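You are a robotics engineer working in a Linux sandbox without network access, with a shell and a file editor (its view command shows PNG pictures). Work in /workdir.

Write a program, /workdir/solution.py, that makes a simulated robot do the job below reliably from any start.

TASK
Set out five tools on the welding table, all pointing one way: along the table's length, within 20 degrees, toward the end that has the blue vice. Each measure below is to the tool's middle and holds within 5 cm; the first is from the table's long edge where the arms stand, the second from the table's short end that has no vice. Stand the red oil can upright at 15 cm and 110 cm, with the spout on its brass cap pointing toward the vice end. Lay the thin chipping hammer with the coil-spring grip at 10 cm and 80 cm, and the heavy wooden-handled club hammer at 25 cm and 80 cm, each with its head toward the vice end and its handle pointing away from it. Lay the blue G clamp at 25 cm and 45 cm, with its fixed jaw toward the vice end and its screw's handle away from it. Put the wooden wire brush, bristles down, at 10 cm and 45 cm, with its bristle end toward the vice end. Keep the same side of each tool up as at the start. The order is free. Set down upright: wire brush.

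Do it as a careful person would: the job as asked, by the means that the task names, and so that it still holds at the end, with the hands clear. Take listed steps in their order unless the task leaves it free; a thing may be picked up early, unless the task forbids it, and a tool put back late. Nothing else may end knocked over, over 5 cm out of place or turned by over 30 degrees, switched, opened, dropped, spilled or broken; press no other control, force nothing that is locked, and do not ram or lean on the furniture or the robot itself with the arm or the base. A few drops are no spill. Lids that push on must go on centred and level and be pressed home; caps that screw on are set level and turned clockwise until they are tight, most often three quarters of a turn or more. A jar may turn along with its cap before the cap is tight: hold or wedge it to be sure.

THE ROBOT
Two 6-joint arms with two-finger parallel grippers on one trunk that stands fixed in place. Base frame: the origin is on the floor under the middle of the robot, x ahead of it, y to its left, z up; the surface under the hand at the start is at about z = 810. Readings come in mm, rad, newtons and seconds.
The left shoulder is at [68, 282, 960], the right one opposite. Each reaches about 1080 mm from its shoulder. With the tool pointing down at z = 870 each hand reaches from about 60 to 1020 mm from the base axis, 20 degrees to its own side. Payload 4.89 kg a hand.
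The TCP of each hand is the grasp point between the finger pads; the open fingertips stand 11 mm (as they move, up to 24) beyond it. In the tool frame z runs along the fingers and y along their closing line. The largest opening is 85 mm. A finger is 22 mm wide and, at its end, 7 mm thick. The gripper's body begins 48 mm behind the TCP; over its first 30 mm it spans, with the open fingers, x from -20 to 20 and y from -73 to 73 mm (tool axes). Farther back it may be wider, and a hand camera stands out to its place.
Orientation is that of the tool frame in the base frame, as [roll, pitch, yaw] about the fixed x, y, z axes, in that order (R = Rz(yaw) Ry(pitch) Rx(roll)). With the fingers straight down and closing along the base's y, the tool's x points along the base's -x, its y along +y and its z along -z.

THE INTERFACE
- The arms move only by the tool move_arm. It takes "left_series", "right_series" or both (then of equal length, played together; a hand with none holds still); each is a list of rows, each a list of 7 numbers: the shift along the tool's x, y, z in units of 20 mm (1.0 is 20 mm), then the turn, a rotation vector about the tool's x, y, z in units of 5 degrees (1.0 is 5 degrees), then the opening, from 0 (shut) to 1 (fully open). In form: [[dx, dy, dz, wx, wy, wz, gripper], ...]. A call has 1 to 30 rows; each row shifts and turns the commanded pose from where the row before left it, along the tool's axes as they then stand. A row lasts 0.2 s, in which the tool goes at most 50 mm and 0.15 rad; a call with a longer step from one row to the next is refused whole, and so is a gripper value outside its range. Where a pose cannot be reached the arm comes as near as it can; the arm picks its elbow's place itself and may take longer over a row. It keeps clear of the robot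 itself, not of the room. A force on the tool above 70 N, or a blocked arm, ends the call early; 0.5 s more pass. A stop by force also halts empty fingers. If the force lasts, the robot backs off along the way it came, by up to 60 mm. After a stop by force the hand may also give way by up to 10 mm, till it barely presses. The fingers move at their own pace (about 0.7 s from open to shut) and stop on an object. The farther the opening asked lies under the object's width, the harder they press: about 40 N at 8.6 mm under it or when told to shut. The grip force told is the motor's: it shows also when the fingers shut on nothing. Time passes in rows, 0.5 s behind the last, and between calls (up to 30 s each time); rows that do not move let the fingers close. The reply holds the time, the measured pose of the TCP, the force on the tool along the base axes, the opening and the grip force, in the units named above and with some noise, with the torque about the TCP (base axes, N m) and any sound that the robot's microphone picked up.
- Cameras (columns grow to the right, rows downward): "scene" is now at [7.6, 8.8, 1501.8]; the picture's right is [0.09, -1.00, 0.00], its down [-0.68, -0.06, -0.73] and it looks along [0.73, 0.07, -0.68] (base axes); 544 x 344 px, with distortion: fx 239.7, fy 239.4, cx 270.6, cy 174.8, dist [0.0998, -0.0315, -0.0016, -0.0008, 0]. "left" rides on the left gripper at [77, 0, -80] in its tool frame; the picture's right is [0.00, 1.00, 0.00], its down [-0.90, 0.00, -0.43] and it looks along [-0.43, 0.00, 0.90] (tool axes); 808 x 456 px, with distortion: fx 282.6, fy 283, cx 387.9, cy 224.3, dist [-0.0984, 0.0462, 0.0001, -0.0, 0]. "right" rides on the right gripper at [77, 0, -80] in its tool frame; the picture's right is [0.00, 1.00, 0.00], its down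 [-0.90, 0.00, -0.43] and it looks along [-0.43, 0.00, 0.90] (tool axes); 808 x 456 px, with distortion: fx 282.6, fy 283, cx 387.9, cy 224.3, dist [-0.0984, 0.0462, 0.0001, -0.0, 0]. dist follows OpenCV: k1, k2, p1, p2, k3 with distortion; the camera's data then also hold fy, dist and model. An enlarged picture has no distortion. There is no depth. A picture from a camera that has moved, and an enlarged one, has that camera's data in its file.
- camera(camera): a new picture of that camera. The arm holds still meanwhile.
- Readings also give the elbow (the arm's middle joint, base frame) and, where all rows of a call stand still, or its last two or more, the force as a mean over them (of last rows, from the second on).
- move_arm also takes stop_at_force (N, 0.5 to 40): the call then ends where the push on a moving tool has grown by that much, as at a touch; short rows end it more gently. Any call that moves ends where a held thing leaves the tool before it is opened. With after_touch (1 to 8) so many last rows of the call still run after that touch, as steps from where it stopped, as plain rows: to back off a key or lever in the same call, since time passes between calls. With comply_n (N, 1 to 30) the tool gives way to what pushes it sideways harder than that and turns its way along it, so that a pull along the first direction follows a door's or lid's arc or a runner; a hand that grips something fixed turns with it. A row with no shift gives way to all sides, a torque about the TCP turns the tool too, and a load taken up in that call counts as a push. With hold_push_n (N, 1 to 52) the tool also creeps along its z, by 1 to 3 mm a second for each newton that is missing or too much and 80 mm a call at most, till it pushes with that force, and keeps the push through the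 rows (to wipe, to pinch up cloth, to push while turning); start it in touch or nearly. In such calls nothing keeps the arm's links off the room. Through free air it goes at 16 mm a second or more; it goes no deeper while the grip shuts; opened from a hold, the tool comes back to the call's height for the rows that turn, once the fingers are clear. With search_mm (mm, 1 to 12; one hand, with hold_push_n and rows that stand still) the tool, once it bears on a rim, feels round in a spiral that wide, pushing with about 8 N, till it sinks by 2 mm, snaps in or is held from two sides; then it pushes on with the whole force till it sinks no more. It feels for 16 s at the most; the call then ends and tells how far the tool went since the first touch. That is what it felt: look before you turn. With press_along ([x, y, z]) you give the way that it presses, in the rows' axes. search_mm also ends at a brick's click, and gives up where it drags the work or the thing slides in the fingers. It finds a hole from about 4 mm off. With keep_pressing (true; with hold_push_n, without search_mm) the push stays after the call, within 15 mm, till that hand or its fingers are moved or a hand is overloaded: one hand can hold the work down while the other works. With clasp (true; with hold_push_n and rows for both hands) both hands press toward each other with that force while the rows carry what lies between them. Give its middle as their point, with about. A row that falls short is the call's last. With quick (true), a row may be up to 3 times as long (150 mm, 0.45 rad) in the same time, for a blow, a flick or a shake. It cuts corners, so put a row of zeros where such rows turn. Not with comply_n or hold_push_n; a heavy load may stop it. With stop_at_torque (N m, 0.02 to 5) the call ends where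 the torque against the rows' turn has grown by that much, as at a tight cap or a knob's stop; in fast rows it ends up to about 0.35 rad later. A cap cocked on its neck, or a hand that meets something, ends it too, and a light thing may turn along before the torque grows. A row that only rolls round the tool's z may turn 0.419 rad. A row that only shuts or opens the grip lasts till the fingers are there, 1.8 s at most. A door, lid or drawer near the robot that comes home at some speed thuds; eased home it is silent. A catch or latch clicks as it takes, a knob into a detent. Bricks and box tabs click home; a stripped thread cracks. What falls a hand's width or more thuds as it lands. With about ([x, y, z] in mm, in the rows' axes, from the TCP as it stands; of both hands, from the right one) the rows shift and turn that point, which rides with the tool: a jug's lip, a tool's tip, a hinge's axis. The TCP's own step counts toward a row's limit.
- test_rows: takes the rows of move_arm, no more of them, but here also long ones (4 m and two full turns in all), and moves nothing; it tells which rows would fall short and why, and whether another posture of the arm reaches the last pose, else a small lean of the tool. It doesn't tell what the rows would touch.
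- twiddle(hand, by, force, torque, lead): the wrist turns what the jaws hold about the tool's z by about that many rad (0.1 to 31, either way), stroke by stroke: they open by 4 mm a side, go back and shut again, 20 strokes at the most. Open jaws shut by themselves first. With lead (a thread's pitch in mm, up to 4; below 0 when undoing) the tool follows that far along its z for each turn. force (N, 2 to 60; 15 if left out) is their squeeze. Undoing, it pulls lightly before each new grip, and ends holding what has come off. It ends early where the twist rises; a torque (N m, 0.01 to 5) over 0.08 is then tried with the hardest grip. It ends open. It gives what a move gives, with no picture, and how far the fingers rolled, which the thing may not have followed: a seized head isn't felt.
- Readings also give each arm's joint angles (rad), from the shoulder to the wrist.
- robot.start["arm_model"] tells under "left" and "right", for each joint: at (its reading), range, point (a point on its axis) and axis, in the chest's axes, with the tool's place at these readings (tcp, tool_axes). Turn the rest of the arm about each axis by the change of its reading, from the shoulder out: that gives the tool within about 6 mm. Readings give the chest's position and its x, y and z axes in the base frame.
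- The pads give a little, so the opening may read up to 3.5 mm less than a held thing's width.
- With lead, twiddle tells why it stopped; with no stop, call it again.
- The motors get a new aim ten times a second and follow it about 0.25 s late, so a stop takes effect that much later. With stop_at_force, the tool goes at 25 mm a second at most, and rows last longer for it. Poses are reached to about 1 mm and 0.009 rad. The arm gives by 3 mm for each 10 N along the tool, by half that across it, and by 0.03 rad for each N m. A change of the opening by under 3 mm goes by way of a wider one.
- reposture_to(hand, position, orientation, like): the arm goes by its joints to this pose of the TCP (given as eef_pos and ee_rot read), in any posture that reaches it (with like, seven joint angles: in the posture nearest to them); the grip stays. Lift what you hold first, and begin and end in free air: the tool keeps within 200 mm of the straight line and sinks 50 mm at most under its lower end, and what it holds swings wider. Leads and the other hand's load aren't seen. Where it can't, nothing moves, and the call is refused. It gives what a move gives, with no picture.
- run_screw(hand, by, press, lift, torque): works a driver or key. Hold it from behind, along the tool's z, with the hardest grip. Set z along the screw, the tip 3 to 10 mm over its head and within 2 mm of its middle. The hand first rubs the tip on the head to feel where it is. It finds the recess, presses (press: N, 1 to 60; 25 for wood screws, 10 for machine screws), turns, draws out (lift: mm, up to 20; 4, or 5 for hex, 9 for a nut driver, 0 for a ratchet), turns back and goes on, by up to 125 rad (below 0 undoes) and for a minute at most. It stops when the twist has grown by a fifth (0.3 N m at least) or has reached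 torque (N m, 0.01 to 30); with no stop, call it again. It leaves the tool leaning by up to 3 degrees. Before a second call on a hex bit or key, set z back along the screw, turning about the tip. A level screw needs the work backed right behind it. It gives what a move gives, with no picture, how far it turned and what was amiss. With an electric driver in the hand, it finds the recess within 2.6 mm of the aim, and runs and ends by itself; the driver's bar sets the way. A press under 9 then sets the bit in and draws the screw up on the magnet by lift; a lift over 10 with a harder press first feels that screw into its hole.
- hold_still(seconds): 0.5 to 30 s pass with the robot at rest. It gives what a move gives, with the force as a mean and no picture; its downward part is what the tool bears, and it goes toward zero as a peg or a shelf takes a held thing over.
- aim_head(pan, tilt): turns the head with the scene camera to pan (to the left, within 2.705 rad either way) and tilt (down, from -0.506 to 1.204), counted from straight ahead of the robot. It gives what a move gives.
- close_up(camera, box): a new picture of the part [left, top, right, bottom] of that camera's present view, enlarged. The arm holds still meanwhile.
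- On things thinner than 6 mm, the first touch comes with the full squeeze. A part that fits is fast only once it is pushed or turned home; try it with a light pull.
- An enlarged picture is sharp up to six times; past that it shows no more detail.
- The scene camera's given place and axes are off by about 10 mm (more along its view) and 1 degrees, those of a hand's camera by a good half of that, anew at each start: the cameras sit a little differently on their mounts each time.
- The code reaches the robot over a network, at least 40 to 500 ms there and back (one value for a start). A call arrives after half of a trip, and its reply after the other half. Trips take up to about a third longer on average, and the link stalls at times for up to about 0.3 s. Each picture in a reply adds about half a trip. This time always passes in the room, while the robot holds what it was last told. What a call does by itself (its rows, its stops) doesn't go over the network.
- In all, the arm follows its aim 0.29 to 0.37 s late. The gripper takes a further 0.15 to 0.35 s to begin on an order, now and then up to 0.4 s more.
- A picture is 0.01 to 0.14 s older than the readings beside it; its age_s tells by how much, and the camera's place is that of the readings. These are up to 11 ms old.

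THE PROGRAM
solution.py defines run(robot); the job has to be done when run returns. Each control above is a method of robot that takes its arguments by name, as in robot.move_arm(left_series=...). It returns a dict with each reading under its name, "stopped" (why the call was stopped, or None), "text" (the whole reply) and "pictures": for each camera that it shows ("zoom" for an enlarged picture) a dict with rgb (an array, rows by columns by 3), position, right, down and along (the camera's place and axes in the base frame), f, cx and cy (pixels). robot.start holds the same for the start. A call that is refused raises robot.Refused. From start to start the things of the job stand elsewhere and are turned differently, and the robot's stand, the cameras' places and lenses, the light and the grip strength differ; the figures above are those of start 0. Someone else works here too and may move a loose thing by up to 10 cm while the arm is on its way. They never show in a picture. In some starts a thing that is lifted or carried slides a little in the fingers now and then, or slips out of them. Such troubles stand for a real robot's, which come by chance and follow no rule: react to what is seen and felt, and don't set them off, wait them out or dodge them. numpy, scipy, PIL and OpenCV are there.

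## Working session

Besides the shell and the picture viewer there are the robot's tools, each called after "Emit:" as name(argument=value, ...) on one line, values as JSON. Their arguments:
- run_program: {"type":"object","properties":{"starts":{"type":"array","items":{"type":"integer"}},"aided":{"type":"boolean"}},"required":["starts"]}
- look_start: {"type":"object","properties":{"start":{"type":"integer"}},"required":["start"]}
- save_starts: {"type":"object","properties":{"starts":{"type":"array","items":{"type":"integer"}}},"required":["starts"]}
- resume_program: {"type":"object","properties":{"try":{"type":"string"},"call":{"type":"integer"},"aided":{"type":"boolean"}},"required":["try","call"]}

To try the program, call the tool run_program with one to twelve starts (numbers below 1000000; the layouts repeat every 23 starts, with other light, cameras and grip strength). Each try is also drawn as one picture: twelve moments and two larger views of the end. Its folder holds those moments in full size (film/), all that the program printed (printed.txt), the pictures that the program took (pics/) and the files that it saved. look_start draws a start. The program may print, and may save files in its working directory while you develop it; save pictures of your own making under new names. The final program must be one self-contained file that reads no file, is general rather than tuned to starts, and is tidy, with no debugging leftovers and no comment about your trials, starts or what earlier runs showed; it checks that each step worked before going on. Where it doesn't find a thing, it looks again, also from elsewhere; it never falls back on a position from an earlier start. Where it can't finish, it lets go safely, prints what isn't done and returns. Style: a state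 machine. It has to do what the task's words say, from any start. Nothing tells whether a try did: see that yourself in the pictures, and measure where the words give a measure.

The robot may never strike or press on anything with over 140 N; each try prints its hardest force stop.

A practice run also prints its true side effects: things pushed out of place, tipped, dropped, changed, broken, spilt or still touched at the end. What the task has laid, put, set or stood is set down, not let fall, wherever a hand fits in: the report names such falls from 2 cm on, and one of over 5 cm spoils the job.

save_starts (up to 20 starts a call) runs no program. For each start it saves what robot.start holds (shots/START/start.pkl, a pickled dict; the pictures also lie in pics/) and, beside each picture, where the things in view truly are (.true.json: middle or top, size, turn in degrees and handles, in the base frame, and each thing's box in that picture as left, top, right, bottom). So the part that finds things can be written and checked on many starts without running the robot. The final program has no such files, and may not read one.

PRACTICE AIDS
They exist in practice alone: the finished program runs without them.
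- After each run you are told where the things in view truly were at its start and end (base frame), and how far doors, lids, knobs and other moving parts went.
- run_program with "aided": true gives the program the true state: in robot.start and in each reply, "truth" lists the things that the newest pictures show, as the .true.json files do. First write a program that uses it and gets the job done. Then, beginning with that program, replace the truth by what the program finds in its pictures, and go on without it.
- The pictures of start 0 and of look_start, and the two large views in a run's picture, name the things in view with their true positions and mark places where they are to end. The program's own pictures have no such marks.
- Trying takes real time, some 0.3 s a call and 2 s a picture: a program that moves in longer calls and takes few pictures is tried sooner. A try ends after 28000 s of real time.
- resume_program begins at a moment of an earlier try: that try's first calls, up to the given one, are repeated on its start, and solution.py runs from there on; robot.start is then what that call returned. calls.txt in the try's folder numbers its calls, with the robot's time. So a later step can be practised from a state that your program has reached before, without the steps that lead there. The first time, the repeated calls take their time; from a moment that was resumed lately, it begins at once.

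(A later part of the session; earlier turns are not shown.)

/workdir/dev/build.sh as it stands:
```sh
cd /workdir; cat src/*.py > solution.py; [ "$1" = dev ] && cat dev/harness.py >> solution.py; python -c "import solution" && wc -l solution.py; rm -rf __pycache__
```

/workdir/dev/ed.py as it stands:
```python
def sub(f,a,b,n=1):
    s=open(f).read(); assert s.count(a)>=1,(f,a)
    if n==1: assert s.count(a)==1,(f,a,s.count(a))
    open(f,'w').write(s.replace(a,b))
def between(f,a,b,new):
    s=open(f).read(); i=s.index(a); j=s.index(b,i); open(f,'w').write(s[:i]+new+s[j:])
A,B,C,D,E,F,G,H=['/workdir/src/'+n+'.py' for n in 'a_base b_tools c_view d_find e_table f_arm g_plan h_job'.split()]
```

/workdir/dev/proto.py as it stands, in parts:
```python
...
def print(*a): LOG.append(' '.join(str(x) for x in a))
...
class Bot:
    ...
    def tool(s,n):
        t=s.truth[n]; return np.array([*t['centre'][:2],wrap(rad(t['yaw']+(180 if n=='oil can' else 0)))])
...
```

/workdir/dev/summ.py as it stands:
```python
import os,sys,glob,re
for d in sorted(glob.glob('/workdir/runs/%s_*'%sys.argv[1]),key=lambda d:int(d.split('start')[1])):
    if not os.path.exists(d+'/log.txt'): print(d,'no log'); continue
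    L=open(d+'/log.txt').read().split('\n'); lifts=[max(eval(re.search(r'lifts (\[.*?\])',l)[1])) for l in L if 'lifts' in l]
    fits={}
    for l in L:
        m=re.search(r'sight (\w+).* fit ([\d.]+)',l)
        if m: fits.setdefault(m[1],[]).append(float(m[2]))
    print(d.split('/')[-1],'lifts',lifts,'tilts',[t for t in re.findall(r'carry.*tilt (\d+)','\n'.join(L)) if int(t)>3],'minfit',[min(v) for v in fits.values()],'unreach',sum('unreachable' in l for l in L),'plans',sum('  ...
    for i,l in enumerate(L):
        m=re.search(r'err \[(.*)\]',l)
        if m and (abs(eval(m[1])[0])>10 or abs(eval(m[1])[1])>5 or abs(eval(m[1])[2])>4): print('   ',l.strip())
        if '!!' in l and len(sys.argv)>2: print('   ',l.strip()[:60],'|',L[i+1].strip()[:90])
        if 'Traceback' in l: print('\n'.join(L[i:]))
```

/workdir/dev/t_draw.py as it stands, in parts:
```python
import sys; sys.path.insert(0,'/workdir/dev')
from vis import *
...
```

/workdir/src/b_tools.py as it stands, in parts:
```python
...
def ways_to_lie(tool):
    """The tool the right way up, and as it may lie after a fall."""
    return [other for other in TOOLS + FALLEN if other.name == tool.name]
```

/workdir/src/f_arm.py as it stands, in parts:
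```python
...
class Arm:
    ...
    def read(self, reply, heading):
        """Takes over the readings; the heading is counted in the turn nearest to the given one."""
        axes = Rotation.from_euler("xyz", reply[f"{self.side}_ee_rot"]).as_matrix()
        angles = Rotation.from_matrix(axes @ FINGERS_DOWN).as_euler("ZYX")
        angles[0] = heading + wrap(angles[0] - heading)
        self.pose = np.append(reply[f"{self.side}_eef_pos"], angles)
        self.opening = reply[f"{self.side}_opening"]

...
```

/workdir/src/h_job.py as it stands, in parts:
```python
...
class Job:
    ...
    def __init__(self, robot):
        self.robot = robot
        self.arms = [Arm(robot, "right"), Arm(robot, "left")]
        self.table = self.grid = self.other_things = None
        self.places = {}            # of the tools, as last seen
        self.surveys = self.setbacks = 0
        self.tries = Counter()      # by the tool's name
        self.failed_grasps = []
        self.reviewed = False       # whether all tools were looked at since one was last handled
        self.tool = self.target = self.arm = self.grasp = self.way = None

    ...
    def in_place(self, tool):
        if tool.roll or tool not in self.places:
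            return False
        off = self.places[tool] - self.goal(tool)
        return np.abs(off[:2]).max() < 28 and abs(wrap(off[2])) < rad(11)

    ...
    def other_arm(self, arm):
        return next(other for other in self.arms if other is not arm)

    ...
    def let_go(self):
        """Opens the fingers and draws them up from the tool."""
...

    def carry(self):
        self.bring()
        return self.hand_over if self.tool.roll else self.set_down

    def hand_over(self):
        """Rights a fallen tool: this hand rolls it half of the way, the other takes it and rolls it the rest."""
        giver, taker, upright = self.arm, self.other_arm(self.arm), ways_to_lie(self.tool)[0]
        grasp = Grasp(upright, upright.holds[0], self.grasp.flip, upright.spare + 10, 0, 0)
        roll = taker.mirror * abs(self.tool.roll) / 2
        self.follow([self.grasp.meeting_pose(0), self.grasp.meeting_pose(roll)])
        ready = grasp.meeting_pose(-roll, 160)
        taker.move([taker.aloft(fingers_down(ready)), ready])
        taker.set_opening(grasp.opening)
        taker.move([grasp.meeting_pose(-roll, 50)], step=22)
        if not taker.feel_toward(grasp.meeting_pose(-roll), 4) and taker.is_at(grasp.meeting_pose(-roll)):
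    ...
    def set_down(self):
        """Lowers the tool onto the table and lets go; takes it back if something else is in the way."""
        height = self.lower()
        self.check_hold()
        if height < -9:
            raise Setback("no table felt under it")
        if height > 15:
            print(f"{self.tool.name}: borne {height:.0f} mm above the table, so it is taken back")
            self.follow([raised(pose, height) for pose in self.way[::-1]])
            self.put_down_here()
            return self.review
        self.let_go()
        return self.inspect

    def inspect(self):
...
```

Emit:
run_program(starts=[23,24,25,26,27,28], aided=true)

```text
start 23: the program ran to its end; ended at 417 s after 187 calls; force stops 0; side effects: none; picture: runs/014_start23/film.png
truly, at the start (base frame, mm): oil can middle [577.0, -285.0, 903.0], turned 169.0 degrees; welding table top [830.0, -200.0, 810.0], turned -90.0 degrees; chipping hammer middle [785.0, -68.0, 822.0], turned 0.0 degrees; club hammer middle [610.0, 185.0, 830.0], turned -91.0 degrees; g clamp middle [835.0, 491.0, 823.0], turned 145.0 degrees; wire brush middle [900.0, 250.0, 830.0], turned -115.0 degrees; stem beam clamp lever middle [860.0, -213.0, 918.0], turned to 0.0 degrees (shut 0.0, open 60.0); cotton rag middle [580.0, 580.0, 813.0]; stem beam clamp arm middle [860.0, -275.0, 869.0], turned to 0.0 degrees (shut -2.0, open 82.0); spattered gas nozzle middle [752.0, -462.0, 827.0], turned -120.0 degrees; clamped stem beam middle [899.0, -290.0, 830.0], turned 0.0 degrees
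truly, at the end (base frame, mm): oil can middle [583.0, -378.0, 903.0], turned 90.0 degrees; welding table top [830.0, -200.0, 810.0], turned -90.0 degrees; chipping hammer middle [532.0, -81.0, 822.0], turned -90.0 degrees; club hammer middle [683.0, -85.0, 830.0], turned -90.0 degrees; g clamp middle [682.0, 269.0, 823.0], turned -90.0 degrees; wire brush middle [533.0, 267.0, 830.0], turned -90.0 degrees; square offcut middle [550.0, -650.0, 830.0], turned -90.0 degrees; square offcut middle [550.0, -750.0, 830.0], turned -90.0 degrees; cotton rag middle [580.0, 580.0, 813.0]
truly, parts that move: stem beam clamp lever turns from 0 (shut) to 60 (open) degrees: 0 at the start, 0 to 0 on the way, 0 at the end; stem beam clamp arm turns from -2 (shut) to 82 (open) degrees: 0 at the start, 0 to 0 on the way, 0 at the end; head beam clamp arm turns from -2 (shut) to 82 (open) degrees: 0 at the start, 0 to 0 on the way, 0 at the end; head beam clamp lever turns from 0 (shut) to 60 (open) degrees: 0 at the start, 0 to 0 on the way, 0 at the end; torch trigger slides from 0 (shut) to 5 (open) mm: -0 at the start, -0 to -0 on the way, -0 at the end; earth clamp magnet switch turns from 0 (shut) to 90 (open) degrees: 0 at the start, 0 to 0 on the way, 0 at the end; square end beam clamp arm turns from -2 (shut) to 82 (open) degrees: 0 at the start, 0 to 0 on the way, 0 at the end; square end beam clamp lever turns from 0 (shut) to 60 (open) degrees: 0 at the start, 0 to 0 on the way, 0 at the end
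club hammer: the fingers stand at 0 mm, not at its 26 mm
All five tools are set out.

start 24: the program ran to its end; ended at 310 s after 161 calls; force stops 0; side effects: none; picture: runs/014_start24/film.png
truly, at the start (base frame, mm): oil can middle [778.0, -323.0, 903.0], turned -6.0 degrees; welding table top [780.0, -150.0, 810.0], turned -90.0 degrees; chipping hammer middle [745.0, -59.0, 822.0], turned -159.0 degrees; club hammer middle [660.0, 130.0, 830.0], turned 0.0 degrees; g clamp middle [792.0, 678.0, 823.0], turned -172.0 degrees; wire brush middle [850.0, 300.0, 830.0], turned -115.0 degrees; stem beam clamp lever middle [810.0, -163.0, 918.0], turned to 0.0 degrees (shut 0.0, open 60.0); stem beam clamp arm middle [810.0, -225.0, 869.0], turned to 0.0 degrees (shut -2.0, open 82.0); clamped stem beam middle [849.0, -240.0, 830.0], turned 0.0 degrees; spattered gas nozzle middle [702.0, -412.0, 827.0], turned -120.0 degrees; cotton rag middle [530.0, 630.0, 813.0]; head beam clamp arm middle [985.0, -160.0, 869.0], turned to 0.0 degrees (shut -2.0, open 82.0); spare gas nozzle middle [870.0, 120.0, 836.0], turned -90.0 degrees; clamped head beam middle [970.0, -230.0, 830.0], turned -90.0 degrees; square end beam middle [970.0, 283.0, 830.0], turned -90.0 degrees; square end beam clamp arm middle [985.0, 210.0, 869.0], turned to 0.0 degrees (shut -2.0, open 82.0)
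truly, at the end (base frame, mm): oil can middle [531.0, -334.0, 903.0], turned 90.0 degrees; welding table top [780.0, -150.0, 810.0], turned -90.0 degrees; chipping hammer middle [483.0, -35.0, 822.0], turned -90.0 degrees; club hammer middle [632.0, -36.0, 830.0], turned -90.0 degrees; g clamp middle [634.0, 319.0, 823.0], turned -90.0 degrees; wire brush middle [482.0, 318.0, 830.0], turned -90.0 degrees; square offcut middle [500.0, -600.0, 830.0], turned -90.0 degrees; square offcut middle [500.0, -700.0, 830.0], turned -90.0 degrees; cotton rag middle [530.0, 630.0, 813.0]; thick plate middle [500.0, -850.0, 815.0], turned -90.0 degrees; test plate middle [690.0, -650.0, 812.0], turned -86.0 degrees
truly, parts that move: stem beam clamp lever turns from 0 (shut) to 60 (open) degrees: 0 at the start, 0 to 0 on the way, 0 at the end; stem beam clamp arm turns from -2 (shut) to 82 (open) degrees: 0 at the start, 0 to 0 on the way, 0 at the end; head beam clamp arm turns from -2 (shut) to 82 (open) degrees: 0 at the start, 0 to 0 on the way, 0 at the end; square end beam clamp arm turns from -2 (shut) to 82 (open) degrees: 0 at the start, 0 to 0 on the way, 0 at the end; head beam clamp lever turns from 0 (shut) to 60 (open) degrees: 0 at the start, 0 to 0 on the way, 0 at the end; earth clamp magnet switch turns from 0 (shut) to 90 (open) degrees: 0 at the start, 0 to 0 on the way, 0 at the end; torch trigger slides from 0 (shut) to 5 (open) mm: -0 at the start, -0 to -0 on the way, -0 at the end; square end beam clamp lever turns from 0 (shut) to 60 (open) degrees: 0 at the start, 0 to 0 on the way, 0 at the end
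All five tools are set out.

start 25: the program ran to its end; ended at 331 s after 161 calls; force stops 0; side effects: none; picture: runs/014_start25/film.png
truly, at the start (base frame, mm): oil can middle [650.0, -360.0, 903.0], turned -147.0 degrees; welding table top [830.0, -250.0, 810.0], turned -90.0 degrees; chipping hammer middle [701.0, -147.0, 822.0], turned 161.0 degrees; club hammer middle [635.0, 91.0, 830.0], turned -24.0 degrees; g clamp middle [840.0, 462.0, 823.0], turned 150.0 degrees; wire brush middle [859.0, 207.0, 830.0], turned -74.0 degrees; stem beam clamp lever middle [860.0, -263.0, 918.0], turned to 0.0 degrees (shut 0.0, open 60.0); stem beam clamp arm middle [860.0, -325.0, 869.0], turned to 0.0 degrees (shut -2.0, open 82.0); cotton rag middle [580.0, 530.0, 813.0]
truly, at the end (base frame, mm): oil can middle [583.0, -428.0, 903.0], turned 90.0 degrees; welding table top [830.0, -250.0, 810.0], turned -90.0 degrees; chipping hammer middle [532.0, -133.0, 822.0], turned -90.0 degrees; club hammer middle [683.0, -134.0, 830.0], turned -90.0 degrees; g clamp middle [682.0, 217.0, 823.0], turned -90.0 degrees; wire brush middle [533.0, 214.0, 830.0], turned -90.0 degrees; square offcut middle [550.0, -700.0, 830.0], turned -90.0 degrees; cotton rag middle [580.0, 530.0, 813.0]; square offcut middle [550.0, -800.0, 830.0], turned -90.0 degrees
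truly, parts that move: stem beam clamp lever turns from 0 (shut) to 60 (open) degrees: 0 at the start, 0 to 0 on the way, 0 at the end; stem beam clamp arm turns from -2 (shut) to 82 (open) degrees: 0 at the start, 0 to 0 on the way, 0 at the end; head beam clamp arm turns from -2 (shut) to 82 (open) degrees: 0 at the start, 0 to 0 on the way, 0 at the end; head beam clamp lever turns from 0 (shut) to 60 (open) degrees: 0 at the start, 0 to 0 on the way, 0 at the end; torch trigger slides from 0 (shut) to 5 (open) mm: -0 at the start, -0 to -0 on the way, -0 at the end; earth clamp magnet switch turns from 0 (shut) to 90 (open) degrees: 0 at the start, 0 to 0 on the way, 0 at the end; square end beam clamp arm turns from -2 (shut) to 82 (open) degrees: 0 at the start, 0 to 0 on the way, 0 at the end; square end beam clamp lever turns from 0 (shut) to 60 (open) degrees: 0 at the start, 0 to 0 on the way, 0 at the end
All five tools are set out.

start 26: the program ran to its end; ended at 451 s after 231 calls; force stops 0; side effects: none; picture: runs/014_start26/film.png
truly, at the start (base frame, mm): oil can middle [509.0, -224.0, 903.0], turned -145.0 degrees; welding table top [780.0, -150.0, 810.0], turned -90.0 degrees; chipping hammer middle [792.0, -92.0, 822.0], turned 171.0 degrees; club hammer middle [648.0, 173.0, 830.0], turned -81.0 degrees; g clamp middle [506.0, 441.0, 823.0], turned 157.0 degrees; wire brush middle [873.0, 437.0, 830.0], turned -103.0 degrees; stem beam clamp lever middle [810.0, -163.0, 918.0], turned to 0.0 degrees (shut 0.0, open 60.0); stem beam clamp arm middle [810.0, -225.0, 869.0], turned to 0.0 degrees (shut -2.0, open 82.0); clamped stem beam middle [849.0, -240.0, 830.0], turned 0.0 degrees; spattered gas nozzle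 middle [702.0, -412.0, 827.0], turned -120.0 degrees; cotton rag middle [530.0, 630.0, 813.0]; head beam clamp arm middle [985.0, -160.0, 869.0], turned to 0.0 degrees (shut -2.0, open 82.0); clamped head beam middle [970.0, -230.0, 830.0], turned -90.0 degrees; spare gas nozzle middle [870.0, 120.0, 836.0], turned -90.0 degrees; head beam clamp lever middle [1047.0, -160.0, 918.0], turned to 0.0 degrees (shut 0.0, open 60.0)
truly, at the end (base frame, mm): oil can middle [528.0, -328.0, 903.0], turned 90.0 degrees; welding table top [780.0, -150.0, 810.0], turned -90.0 degrees; chipping hammer middle [480.0, -34.0, 822.0], turned -90.0 degrees; club hammer middle [632.0, -34.0, 830.0], turned -90.0 degrees; g clamp middle [630.0, 315.0, 823.0], turned -90.0 degrees; wire brush middle [484.0, 317.0, 830.0], turned -90.0 degrees; square offcut middle [500.0, -600.0, 830.0], turned -90.0 degrees; square offcut middle [500.0, -700.0, 830.0], turned -90.0 degrees; cotton rag middle [530.0, 630.0, 813.0]; thick plate middle [500.0, -850.0, 815.0], turned -90.0 degrees; test plate middle [690.0, -650.0, 812.0], turned -86.0 degrees
truly, parts that move: stem beam clamp lever turns from 0 (shut) to 60 (open) degrees: 0 at the start, 0 to 0 on the way, 0 at the end; stem beam clamp arm turns from -2 (shut) to 82 (open) degrees: 0 at the start, 0 to 0 on the way, 0 at the end; head beam clamp arm turns from -2 (shut) to 82 (open) degrees: 0 at the start, 0 to 0 on the way, 0 at the end; head beam clamp lever turns from 0 (shut) to 60 (open) degrees: 0 at the start, 0 to 0 on the way, 0 at the end; earth clamp magnet switch turns from 0 (shut) to 90 (open) degrees: 0 at the start, 0 to 0 on the way, 0 at the end; torch trigger slides from 0 (shut) to 5 (open) mm: -0 at the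 start, -0 to -0 on the way, -0 at the end; square end beam clamp arm turns from -2 (shut) to 82 (open) degrees: 0 at the start, 0 to 0 on the way, 0 at the end; square end beam clamp lever turns from 0 (shut) to 60 (open) degrees: 0 at the start, 0 to 0 on the way, 0 at the end
club hammer: the fingers stand at 0 mm, not at its 26 mm
club hammer: the fingers stand at 16 mm, not at its 26 mm
club hammer: the fingers stand at 0 mm, not at its 26 mm
All five tools are set out.

start 27: the program ran to its end; ended at 329 s after 161 calls; force stops 0; side effects: none; picture: runs/014_start27/film.png
truly, at the start (base frame, mm): oil can middle [700.0, -330.0, 903.0], turned 30.0 degrees; welding table top [780.0, -150.0, 810.0], turned -90.0 degrees; chipping hammer middle [761.0, -65.0, 822.0], turned 153.0 degrees; club hammer middle [660.0, 130.0, 830.0], turned 0.0 degrees; g clamp middle [543.0, 467.0, 823.0], turned -8.0 degrees; wire brush middle [850.0, 300.0, 830.0], turned -115.0 degrees; stem beam clamp lever middle [810.0, -163.0, 918.0], turned to 0.0 degrees (shut 0.0, open 60.0); stem beam clamp arm middle [810.0, -225.0, 869.0], turned to 0.0 degrees (shut -2.0, open 82.0); spattered gas nozzle middle [702.0, -412.0, 827.0], turned -120.0 degrees; clamped stem beam middle [849.0, -240.0, 830.0], turned 0.0 degrees
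truly, at the end (base frame, mm): oil can middle [532.0, -333.0, 903.0], turned 90.0 degrees; welding table top [780.0, -150.0, 810.0], turned -90.0 degrees; chipping hammer middle [482.0, -35.0, 822.0], turned -89.0 degrees; club hammer middle [633.0, -38.0, 830.0], turned -90.0 degrees; g clamp middle [633.0, 320.0, 823.0], turned -90.0 degrees; wire brush middle [481.0, 317.0, 830.0], turned -90.0 degrees; square offcut middle [500.0, -600.0, 830.0], turned -90.0 degrees; square offcut middle [500.0, -700.0, 830.0], turned -90.0 degrees; cotton rag middle [530.0, 630.0, 813.0]; thick plate middle [500.0, -850.0, 815.0], turned -90.0 degrees; test plate middle [690.0, -650.0, 812.0], turned -86.0 degrees
truly, parts that move: stem beam clamp lever turns from 0 (shut) to 60 (open) degrees: 0 at the start, 0 to 0 on the way, 0 at the end; stem beam clamp arm turns from -2 (shut) to 82 (open) degrees: 0 at the start, 0 to 0 on the way, 0 at the end; head beam clamp arm turns from -2 (shut) to 82 (open) degrees: 0 at the start, 0 to 0 on the way, 0 at the end; head beam clamp lever turns from 0 (shut) to 60 (open) degrees: 0 at the start, 0 to 0 on the way, 0 at the end; earth clamp magnet switch turns from 0 (shut) to 90 (open) degrees: 0 at the start, 0 to 0 on the way, 0 at the end; torch trigger slides from 0 (shut) to 5 (open) mm: -0 at the start, -0 to -0 on the way, -0 at the end; square end beam clamp arm turns from -2 (shut) to 82 (open) degrees: 0 at the start, 0 to 0 on the way, 0 at the end; square end beam clamp lever turns from 0 (shut) to 60 (open) degrees: 0 at the start, 0 to 0 on the way, 0 at the end
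All five tools are set out.

start 28: the program ran to its end; ended at 320 s after 161 calls; force stops 0; side effects: none; picture: runs/014_start28/film.png
truly, at the start (base frame, mm): oil can middle [569.0, -207.0, 903.0], turned -170.0 degrees; welding table top [730.0, -200.0, 810.0], turned -90.0 degrees; chipping hammer middle [685.0, -68.0, 822.0], turned 0.0 degrees; club hammer middle [575.0, 114.0, 830.0], turned 11.0 degrees; g clamp middle [487.0, 404.0, 823.0], turned -152.0 degrees; wire brush middle [800.0, 250.0, 830.0], turned -115.0 degrees; stem beam clamp lever middle [760.0, -213.0, 918.0], turned to 0.0 degrees (shut 0.0, open 60.0); stem beam clamp arm middle [760.0, -275.0, 869.0], turned to 0.0 degrees (shut -2.0, open 82.0); cotton rag middle [480.0, 580.0, 813.0]; spattered gas nozzle middle [652.0, -462.0, 827.0], turned -120.0 degrees; clamped stem beam middle [799.0, -290.0, 830.0], turned 0.0 degrees; square end beam middle [920.0, 233.0, 830.0], turned -90.0 degrees
truly, at the end (base frame, mm): oil can middle [480.0, -376.0, 903.0], turned 90.0 degrees; welding table top [730.0, -200.0, 810.0], turned -90.0 degrees; chipping hammer middle [431.0, -83.0, 822.0], turned -91.0 degrees; club hammer middle [579.0, -87.0, 830.0], turned -90.0 degrees; g clamp middle [583.0, 267.0, 823.0], turned -90.0 degrees; wire brush middle [434.0, 270.0, 830.0], turned -90.0 degrees; square offcut middle [450.0, -650.0, 830.0], turned -90.0 degrees; cotton rag middle [480.0, 580.0, 813.0]; square offcut middle [450.0, -750.0, 830.0], turned -90.0 degrees; test plate middle [640.0, -700.0, 812.0], turned -86.0 degrees; spattered gas nozzle middle [652.0, -462.0, 827.0], turned -120.0 degrees; torch trigger middle [711.0, -607.0, 827.0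], slid to -0.0 (shut 0.0, open 5.0); welding torch middle [707.0, -605.0, 827.0], turned -120.0 degrees
truly, parts that move: stem beam clamp lever turns from 0 (shut) to 60 (open) degrees: 0 at the start, 0 to 0 on the way, 0 at the end; stem beam clamp arm turns from -2 (shut) to 82 (open) degrees: 0 at the start, 0 to 0 on the way, 0 at the end; torch trigger slides from 0 (shut) to 5 (open) mm: -0 at the start, -0 to -0 on the way, -0 at the end; head beam clamp arm turns from -2 (shut) to 82 (open) degrees: 0 at the start, 0 to 0 on the way, 0 at the end; head beam clamp lever turns from 0 (shut) to 60 (open) degrees: 0 at the start, 0 to 0 on the way, 0 at the end; square end beam clamp lever turns from 0 (shut) to 60 (open) degrees: 0 at the start, 0 to 0 on the way, 0 at the end; square end beam clamp arm turns from -2 (shut) to 82 (open) degrees: 0 at the start, 0 to 0 on the way, 0 at the end; earth clamp magnet switch turns from 0 (shut) to 90 (open) degrees: 0 at the start, 0 to 0 on the way, 0 at the end
All five tools are set out.
```

```bash
cd /workdir; python dev/summ.py 014 v; grep -n "club" runs/014_start26/log.txt | cut -c1-170 | sed -n '2,70p' | grep -v "sight"; grep -A12 "grip club" runs/014_start26/log.txt | grep "lifts\|lowered"
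```

```text
014_start23 lifts [22, 22, 58, 22, 22, 22] tilts [] minfit [0.58, 0.57, 0.3, 0.53, 0.74] unreach 0 plans 6
    #15 sight wire brush@180 [610, 193, 88] fit 0.51 share 1.00 err [174, -239, -157]
    #15 sight wire brush@90 [619, 225, -93] fit 0.31 share 1.00 err [141, -244, 22]
    #15 sight wire brush@-90 [620, 224, -93] fit 0.30 share 1.00 err [142, -243, 22]
    #21 sight chipping hammer [765, -67, 1] fit 0.71 share 0.61 err [-20, 1, 1]
    !! the fingers stand at 0 mm, not at its 26 mm | 270.2 carry club hammer pose [658, -3, 863, 89, 0, 0] open 0.0 grip 15 F [-2.2, 6.0, 8.4] 
    #44 sight wire brush@180 [541, 285, -90] fit 0.82 share 1.00 err [-18, 8, 0]
    #44 sight wire brush@90 [541, 291, 92] fit 0.42 share 1.00 err [-24, 8, -178]
    #44 sight wire brush@-90 [542, 268, -88] fit 0.41 share 1.00 err [-1, 9, 2]
014_start24 lifts [22, 22, 62, 22, 22] tilts [] minfit [0.53, 0.46, 0.35, 0.68, 0.7] unreach 0 plans 5
    #15 sight wire brush@180 [867, 328, -116] fit 0.45 share 1.00 err [-33, 3, -1]
    #15 sight wire brush@90 [620, 142, -2] fit 0.35 share 1.00 err [241, -141, 113]
    #15 sight wire brush@-90 [667, 140, -1] fit 0.36 share 1.00 err [222, -98, 114]
    #39 sight wire brush@180 [486, 336, -90] fit 0.79 share 1.00 err [-18, 4, 0]
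    #39 sight wire brush@90 [489, 324, -87] fit 0.36 share 1.00 err [-6, 7, 3]
    #39 sight wire brush@-90 [490, 325, 91] fit 0.37 share 1.00 err [-7, 8, -179]
014_start25 lifts [22, 29, 22, 22, 22] tilts [] minfit [0.51, 0.54, 0.35, 0.67, 0.73] unreach 0 plans 5
    #15 sight wire brush@180 [865, 227, -75] fit 0.44 share 1.00 err [-18, 11, -1]
    #15 sight wire brush@90 [644, 99, -25] fit 0.35 share 1.00 err [45, -237, 49]
    #15 sight wire brush@-90 [645, 98, -25] fit 0.37 share 1.00 err [45, -236, 49]
    #18 sight oil can [660, -355, 31] fit 0.51 share 0.64 err [11, -1, -2]
    #39 sight wire brush@180 [540, 230, -91] fit 0.75 share 1.00 err [-16, 7, -1]
    #39 sight wire brush@90 [543, 213, -89] fit 0.37 share 1.00 err [1, 10, 1]
    #39 sight wire brush@-90 [542, 213, -89] fit 0.38 share 1.00 err [1, 9, 1]
014_start26 lifts [22, 22, 22, 22, 22, 22, 22, 49] tilts ['9'] minfit [0.52, 0.44, 0.31, 0.71, 0.74] unreach 0 plans 8
    #15 sight wire brush@180 [648, 182, 98] fit 0.50 share 1.00 err [299, -162, -159]
    #15 sight wire brush@90 [878, 441, -110] fit 0.32 share 1.00 err [-5, 4, -7]
    #15 sight wire brush@-90 [878, 441, -110] fit 0.31 share 1.00 err [-5, 4, -7]
    !! the fingers stand at 0 mm, not at its 26 mm | 209.5 carry club hammer pose [657, 52, 866, -83, 0, 0] open 0.0 grip 14 F [-3.3, 6.6, 12.6
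    !! the fingers stand at 16 mm, not at its 26 mm | 245.3 carry club hammer pose [656, 46, 861, -84, 0, 0] open 16.1 grip 12 F [-1.8, 0.5, 7.4
    !! the fingers stand at 0 mm, not at its 26 mm | 286.4 carry club hammer pose [650, 10, 863, -86, 0, 0] open 0.0 grip 12 F [-0.3, 1.9, 8.7]
    #54 sight wire brush@180 [490, 338, -91] fit 0.82 share 1.00 err [-21, 6, -1]
    #54 sight wire brush@90 [492, 321, 93] fit 0.39 share 1.00 err [-4, 8, -177]
    #54 sight wire brush@-90 [492, 321, 93] fit 0.39 share 1.00 err [-4, 8, -177]
014_start27 lifts [22, 22, 22, 22, 49] tilts ['6'] minfit [0.58, 0.57, 0.38, 0.73, 0.74] unreach 0 plans 5
    #15 sight wire brush@180 [867, 324, -115] fit 0.44 share 1.00 err [-29, 5, 0]
    #15 sight wire brush@90 [667, 139, -1] fit 0.38 share 1.00 err [223, -98, 114]
    #15 sight wire brush@-90 [667, 139, -1] fit 0.39 share 1.00 err [224, -98, 114]
    #39 sight wire brush@180 [486, 337, -90] fit 0.80 share 1.00 err [-20, 5, 0]
    #39 sight wire brush@90 [488, 339, -87] fit 0.38 share 1.00 err [-22, 7, 3]
    #39 sight wire brush@-90 [489, 321, 93] fit 0.38 share 1.00 err [-4, 8, -177]
014_start28 lifts [22, 22, 29, 29, 49] tilts [] minfit [0.53, 0.55, 0.35, 0.67, 0.74] unreach 0 plans 5
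    #15 sight wire brush@180 [813, 270, -116] fit 0.44 share 1.00 err [-23, 3, -1]
    #15 sight wire brush@90 [581, 126, 9] fit 0.35 share 1.00 err [205, -146, 124]
    #15 sight wire brush@-90 [581, 127, 10] fit 0.36 share 1.00 err [205, -147, 125]
    #21 sight chipping hammer [663, -67, 1] fit 0.67 share 0.64 err [-22, 1, 1]
    #39 sight wire brush@180 [436, 283, -91] fit 0.80 share 1.00 err [-13, 2, -1]
    #39 sight wire brush@-90 [439, 274, 93] fit 0.37 share 1.00 err [-4, 5, -177]
36: 182.3 plan club hammer left flip 0 hold 82 open 56 lean 0.00 0.00 from [648, 172, -82] to [631, -32, -90] (7s)
38: 187.6 approach club hammer  (8s)
41: 198.9 descend club hammer pose [660, 108, 834, -81, 0, 0] open 56.4 grip 0 F [0.1, 0.2, 0.2] tilt 0 (20s)
42: 205.7 grip club hammer pose [661, 91, 838, -81, 0, 0] open 26.9 grip 22 F [-3.1, 2.0, 1.0] tilt 0 (9s)
45: 209.5 carry club hammer pose [657, 52, 866, -83, 0, 0] open 0.0 grip 14 F [-3.3, 6.6, 12.6] tilt 0 (8s)
46: 216.8 recover club hammer pose [653, 54, 939, -83, 0, 0] open 85.2 grip 0 F [-0.6, 0.3, 0.1] tilt 0 (10s)
48: 221.2 relocate club hammer  (11s)
49: 221.2 plan club hammer left flip 0 hold 82 open 56 lean 0.00 0.00 from [647, 128, -82] to [631, -32, -90] (2s)
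51: 225.8 approach club hammer  (7s)
54: 237.2 descend club hammer pose [655, 62, 837, -83, 0, 0] open 56.3 grip 0 F [-0.4, 0.2, -1.2] tilt 0 (18s)
55: 243.6 grip club hammer pose [657, 50, 837, -84, 0, 0] open 26.5 grip 22 F [2.3, 1.9, 0.0] tilt 0 (8s)
58: 245.3 carry club hammer pose [656, 46, 861, -84, 0, 0] open 16.1 grip 12 F [-1.8, 0.5, 7.4] tilt 0 (3s)
60: 255.1 recover club hammer pose [654, 53, 938, -84, 0, 0] open 85.2 grip 0 F [-0.1, -0.1, 0.0] tilt 0 (14s)
62: 259.6 relocate club hammer  (10s)
63: 259.6 plan club hammer left flip 0 hold 82 open 56 lean 0.00 0.00 from [648, 123, -83] to [631, -32, -90] (2s)
65: 264.2 approach club hammer  (6s)
68: 275.8 descend club hammer pose [654, 59, 837, -85, 0, 0] open 56.0 grip 0 F [1.2, 0.4, -0.8] tilt 0 (21s)
69: 282.5 grip club hammer pose [655, 42, 838, -85, 0, 0] open 26.4 grip 21 F [2.2, 2.0, -0.8] tilt 0 (8s)
72: 286.4 carry club hammer pose [650, 10, 863, -86, 0, 0] open 0.0 grip 12 F [-0.3, 1.9, 8.7] tilt 0 (8s)
73: 293.9 recover club hammer pose [648, 17, 937, -86, -1, 0] open 85.3 grip 0 F [0.3, 0.5, -0.5] tilt 0 (9s)
75: 298.3 relocate club hammer  (11s)
76: 298.3 plan club hammer left flip 0 hold 82 open 56 lean 0.00 0.00 from [644, 87, -86] to [631, -32, -90] (2s)
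78: 302.9 approach club hammer  (8s)
81: 314.5 descend club hammer pose [651, 22, 837, -85, 0, 0] open 55.8 grip 0 F [-0.4, 0.5, 0.4] tilt 0 (19s)
82: 321.0 grip club hammer pose [652, 7, 838, -85, 0, 0] open 26.5 grip 22 F [-3.7, -0.2, 0.7] tilt 0 (10s)
84: 334.1 carry club hammer pose [630, -113, 858, -91, 0, 0] open 26.6 grip 22 F [0.0, 0.7, -10.8] tilt 3 (30s)
86: 343.3 set_down club hammer pose [631, -107, 937, -90, 0, 0] open 85.3 grip 0 F [0.7, -1.0, 1.0] tilt 0 (14s)
88: 343.3 inspect club hammer  (3s)
      lifts [22, 22, 22, 22, 22, 22, 22, 22, 22, 22, 22, 22, 22, 22, 22, 22] bend [640, 71, -86]
      lifts [22, 22, 22, 22, 22, 22, 22, 22, 22, 22, 22, 22, 22, 22, 22, 22] bend [639, 49, -87]
      lowered to 26.3 open 0.1
      lifts [22, 22, 22, 22, 22, 22, 22, 22, 22, 22, 22, 22, 22, 22, 22, 22] bend [639, 46, -88]
      lifts [22, 22, 22, 22, 22, 22, 22, 22, 22, 22, 22, 22, 22, 22, 22, 22] bend [638, 28, -88]
      lowered to 0.9 open 26.6
```

```bash
cd /workdir && cat > dev/slips.py <<'EOF'
import glob,re,sys
for d in sorted(glob.glob('/workdir/runs/0*_start*')):
    if d.split('/')[-1][:3] < sys.argv[1] or d.split('/')[-1][:3] in ('010','011','012','013'): continue
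    try: L=open(d+'/log.txt').read().split('\n')
    except: continue
    g=[int(re.search(r'open [\d.]+ grip (\d+)',l)[1]) for l in L if ' grip club' in l]
    out=[]; t0=0
    for i,l in enumerate(L):
        m=re.match(r'\s*([\d.]+) grip',l)
        if m: t0=float(m[1])
        if '!!' in l:
            n=next((x for x in L[i+1:] if re.match(r'\s*[\d.]+ \w',x)),'')
            m=re.match(r'\s*([\d.]+) (\w+) (\w+)',n)
            if m and m[2] in('carry','set_down'): out.append('%s+%.1fs'%(m[3],float(m[1])-t0))
    print(d.split('/')[-1],'grip',g[:1],out)
EOF
python dev/slips.py 005
```

```text
005_start10 grip [] []
005_start12 grip [] []
005_start13 grip [] []
005_start16 grip [] []
005_start2 grip [] []
005_start3 grip [] []
005_start4 grip [] []
005_start5 grip [] []
005_start6 grip [] []
005_start7 grip [] []
005_start8 grip [] []
005_start9 grip [] []
006_start7 grip [22] []
006_start9 grip [20] ['wire+2.2s', 'wire+13.5s', 'g+1.7s']
007_start1 grip [25] []
007_start10 grip [31] []
007_start11 grip [24] []
007_start12 grip [23] []
007_start14 grip [30] []
007_start17 grip [34] []
007_start18 grip [22] []
007_start19 grip [38] []
007_start4 grip [32] ['chipping+4.9s']
007_start8 grip [39] ['oil+11.3s', 'g+3.2s', 'g+3.0s']
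008_start13 grip [30] []
008_start14 grip [31] []
008_start15 grip [40] []
008_start16 grip [25] []
008_start6 grip [22] ['wire+1.1s']
008_start9 grip [20] ['wire+9.7s']
009_start6 grip [23] []
014_start23 grip [24] ['club+6.6s']
014_start24 grip [42] []
014_start25 grip [38] []
014_start26 grip [22] ['club+3.8s', 'club+1.7s', 'club+3.9s']
014_start27 grip [22] []
014_start28 grip [26] []
```

```bash
cd /workdir && cat > /tmp/e.py <<'EOF'
import sys; sys.path.insert(0,'/workdir/dev')
from ed import *
sub(H,'giver, taker, upright = self.arm, self.other_arm(self.arm), ways_to_lie(self.tool)[0]','taker, upright = self.other_arm(self.arm), ways_to_lie(self.tool)[0]')
sub(H,'''        self.failed_grasps = []
''','''        self.failed_grasps = []
        self.not_set_down = set()   # the names of tools that were lifted and have not been set down since
''')
sub(H,'''        if tool.roll or tool not in self.places:
''','''        if tool.roll or tool not in self.places or tool.name in self.not_set_down:
''')
sub(H,'''    def carry(self):
''','''    def carry(self):
        self.not_set_down.add(self.tool.name)
''')
sub(H,'''            return self.review
        self.let_go()
''','''            return self.review
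        self.not_set_down.discard(self.tool.name)
        self.let_go()
''')
S='/workdir/dev/summ.py'
sub(S,"        if m and (abs","        if m and '@' not in l and 'chipping' not in l and (abs")
sub(S,"if m: fits","if m and '@' not in l: fits")
EOF
python /tmp/e.py; sh dev/build.sh dev
```

```text
1268 solution.py
```

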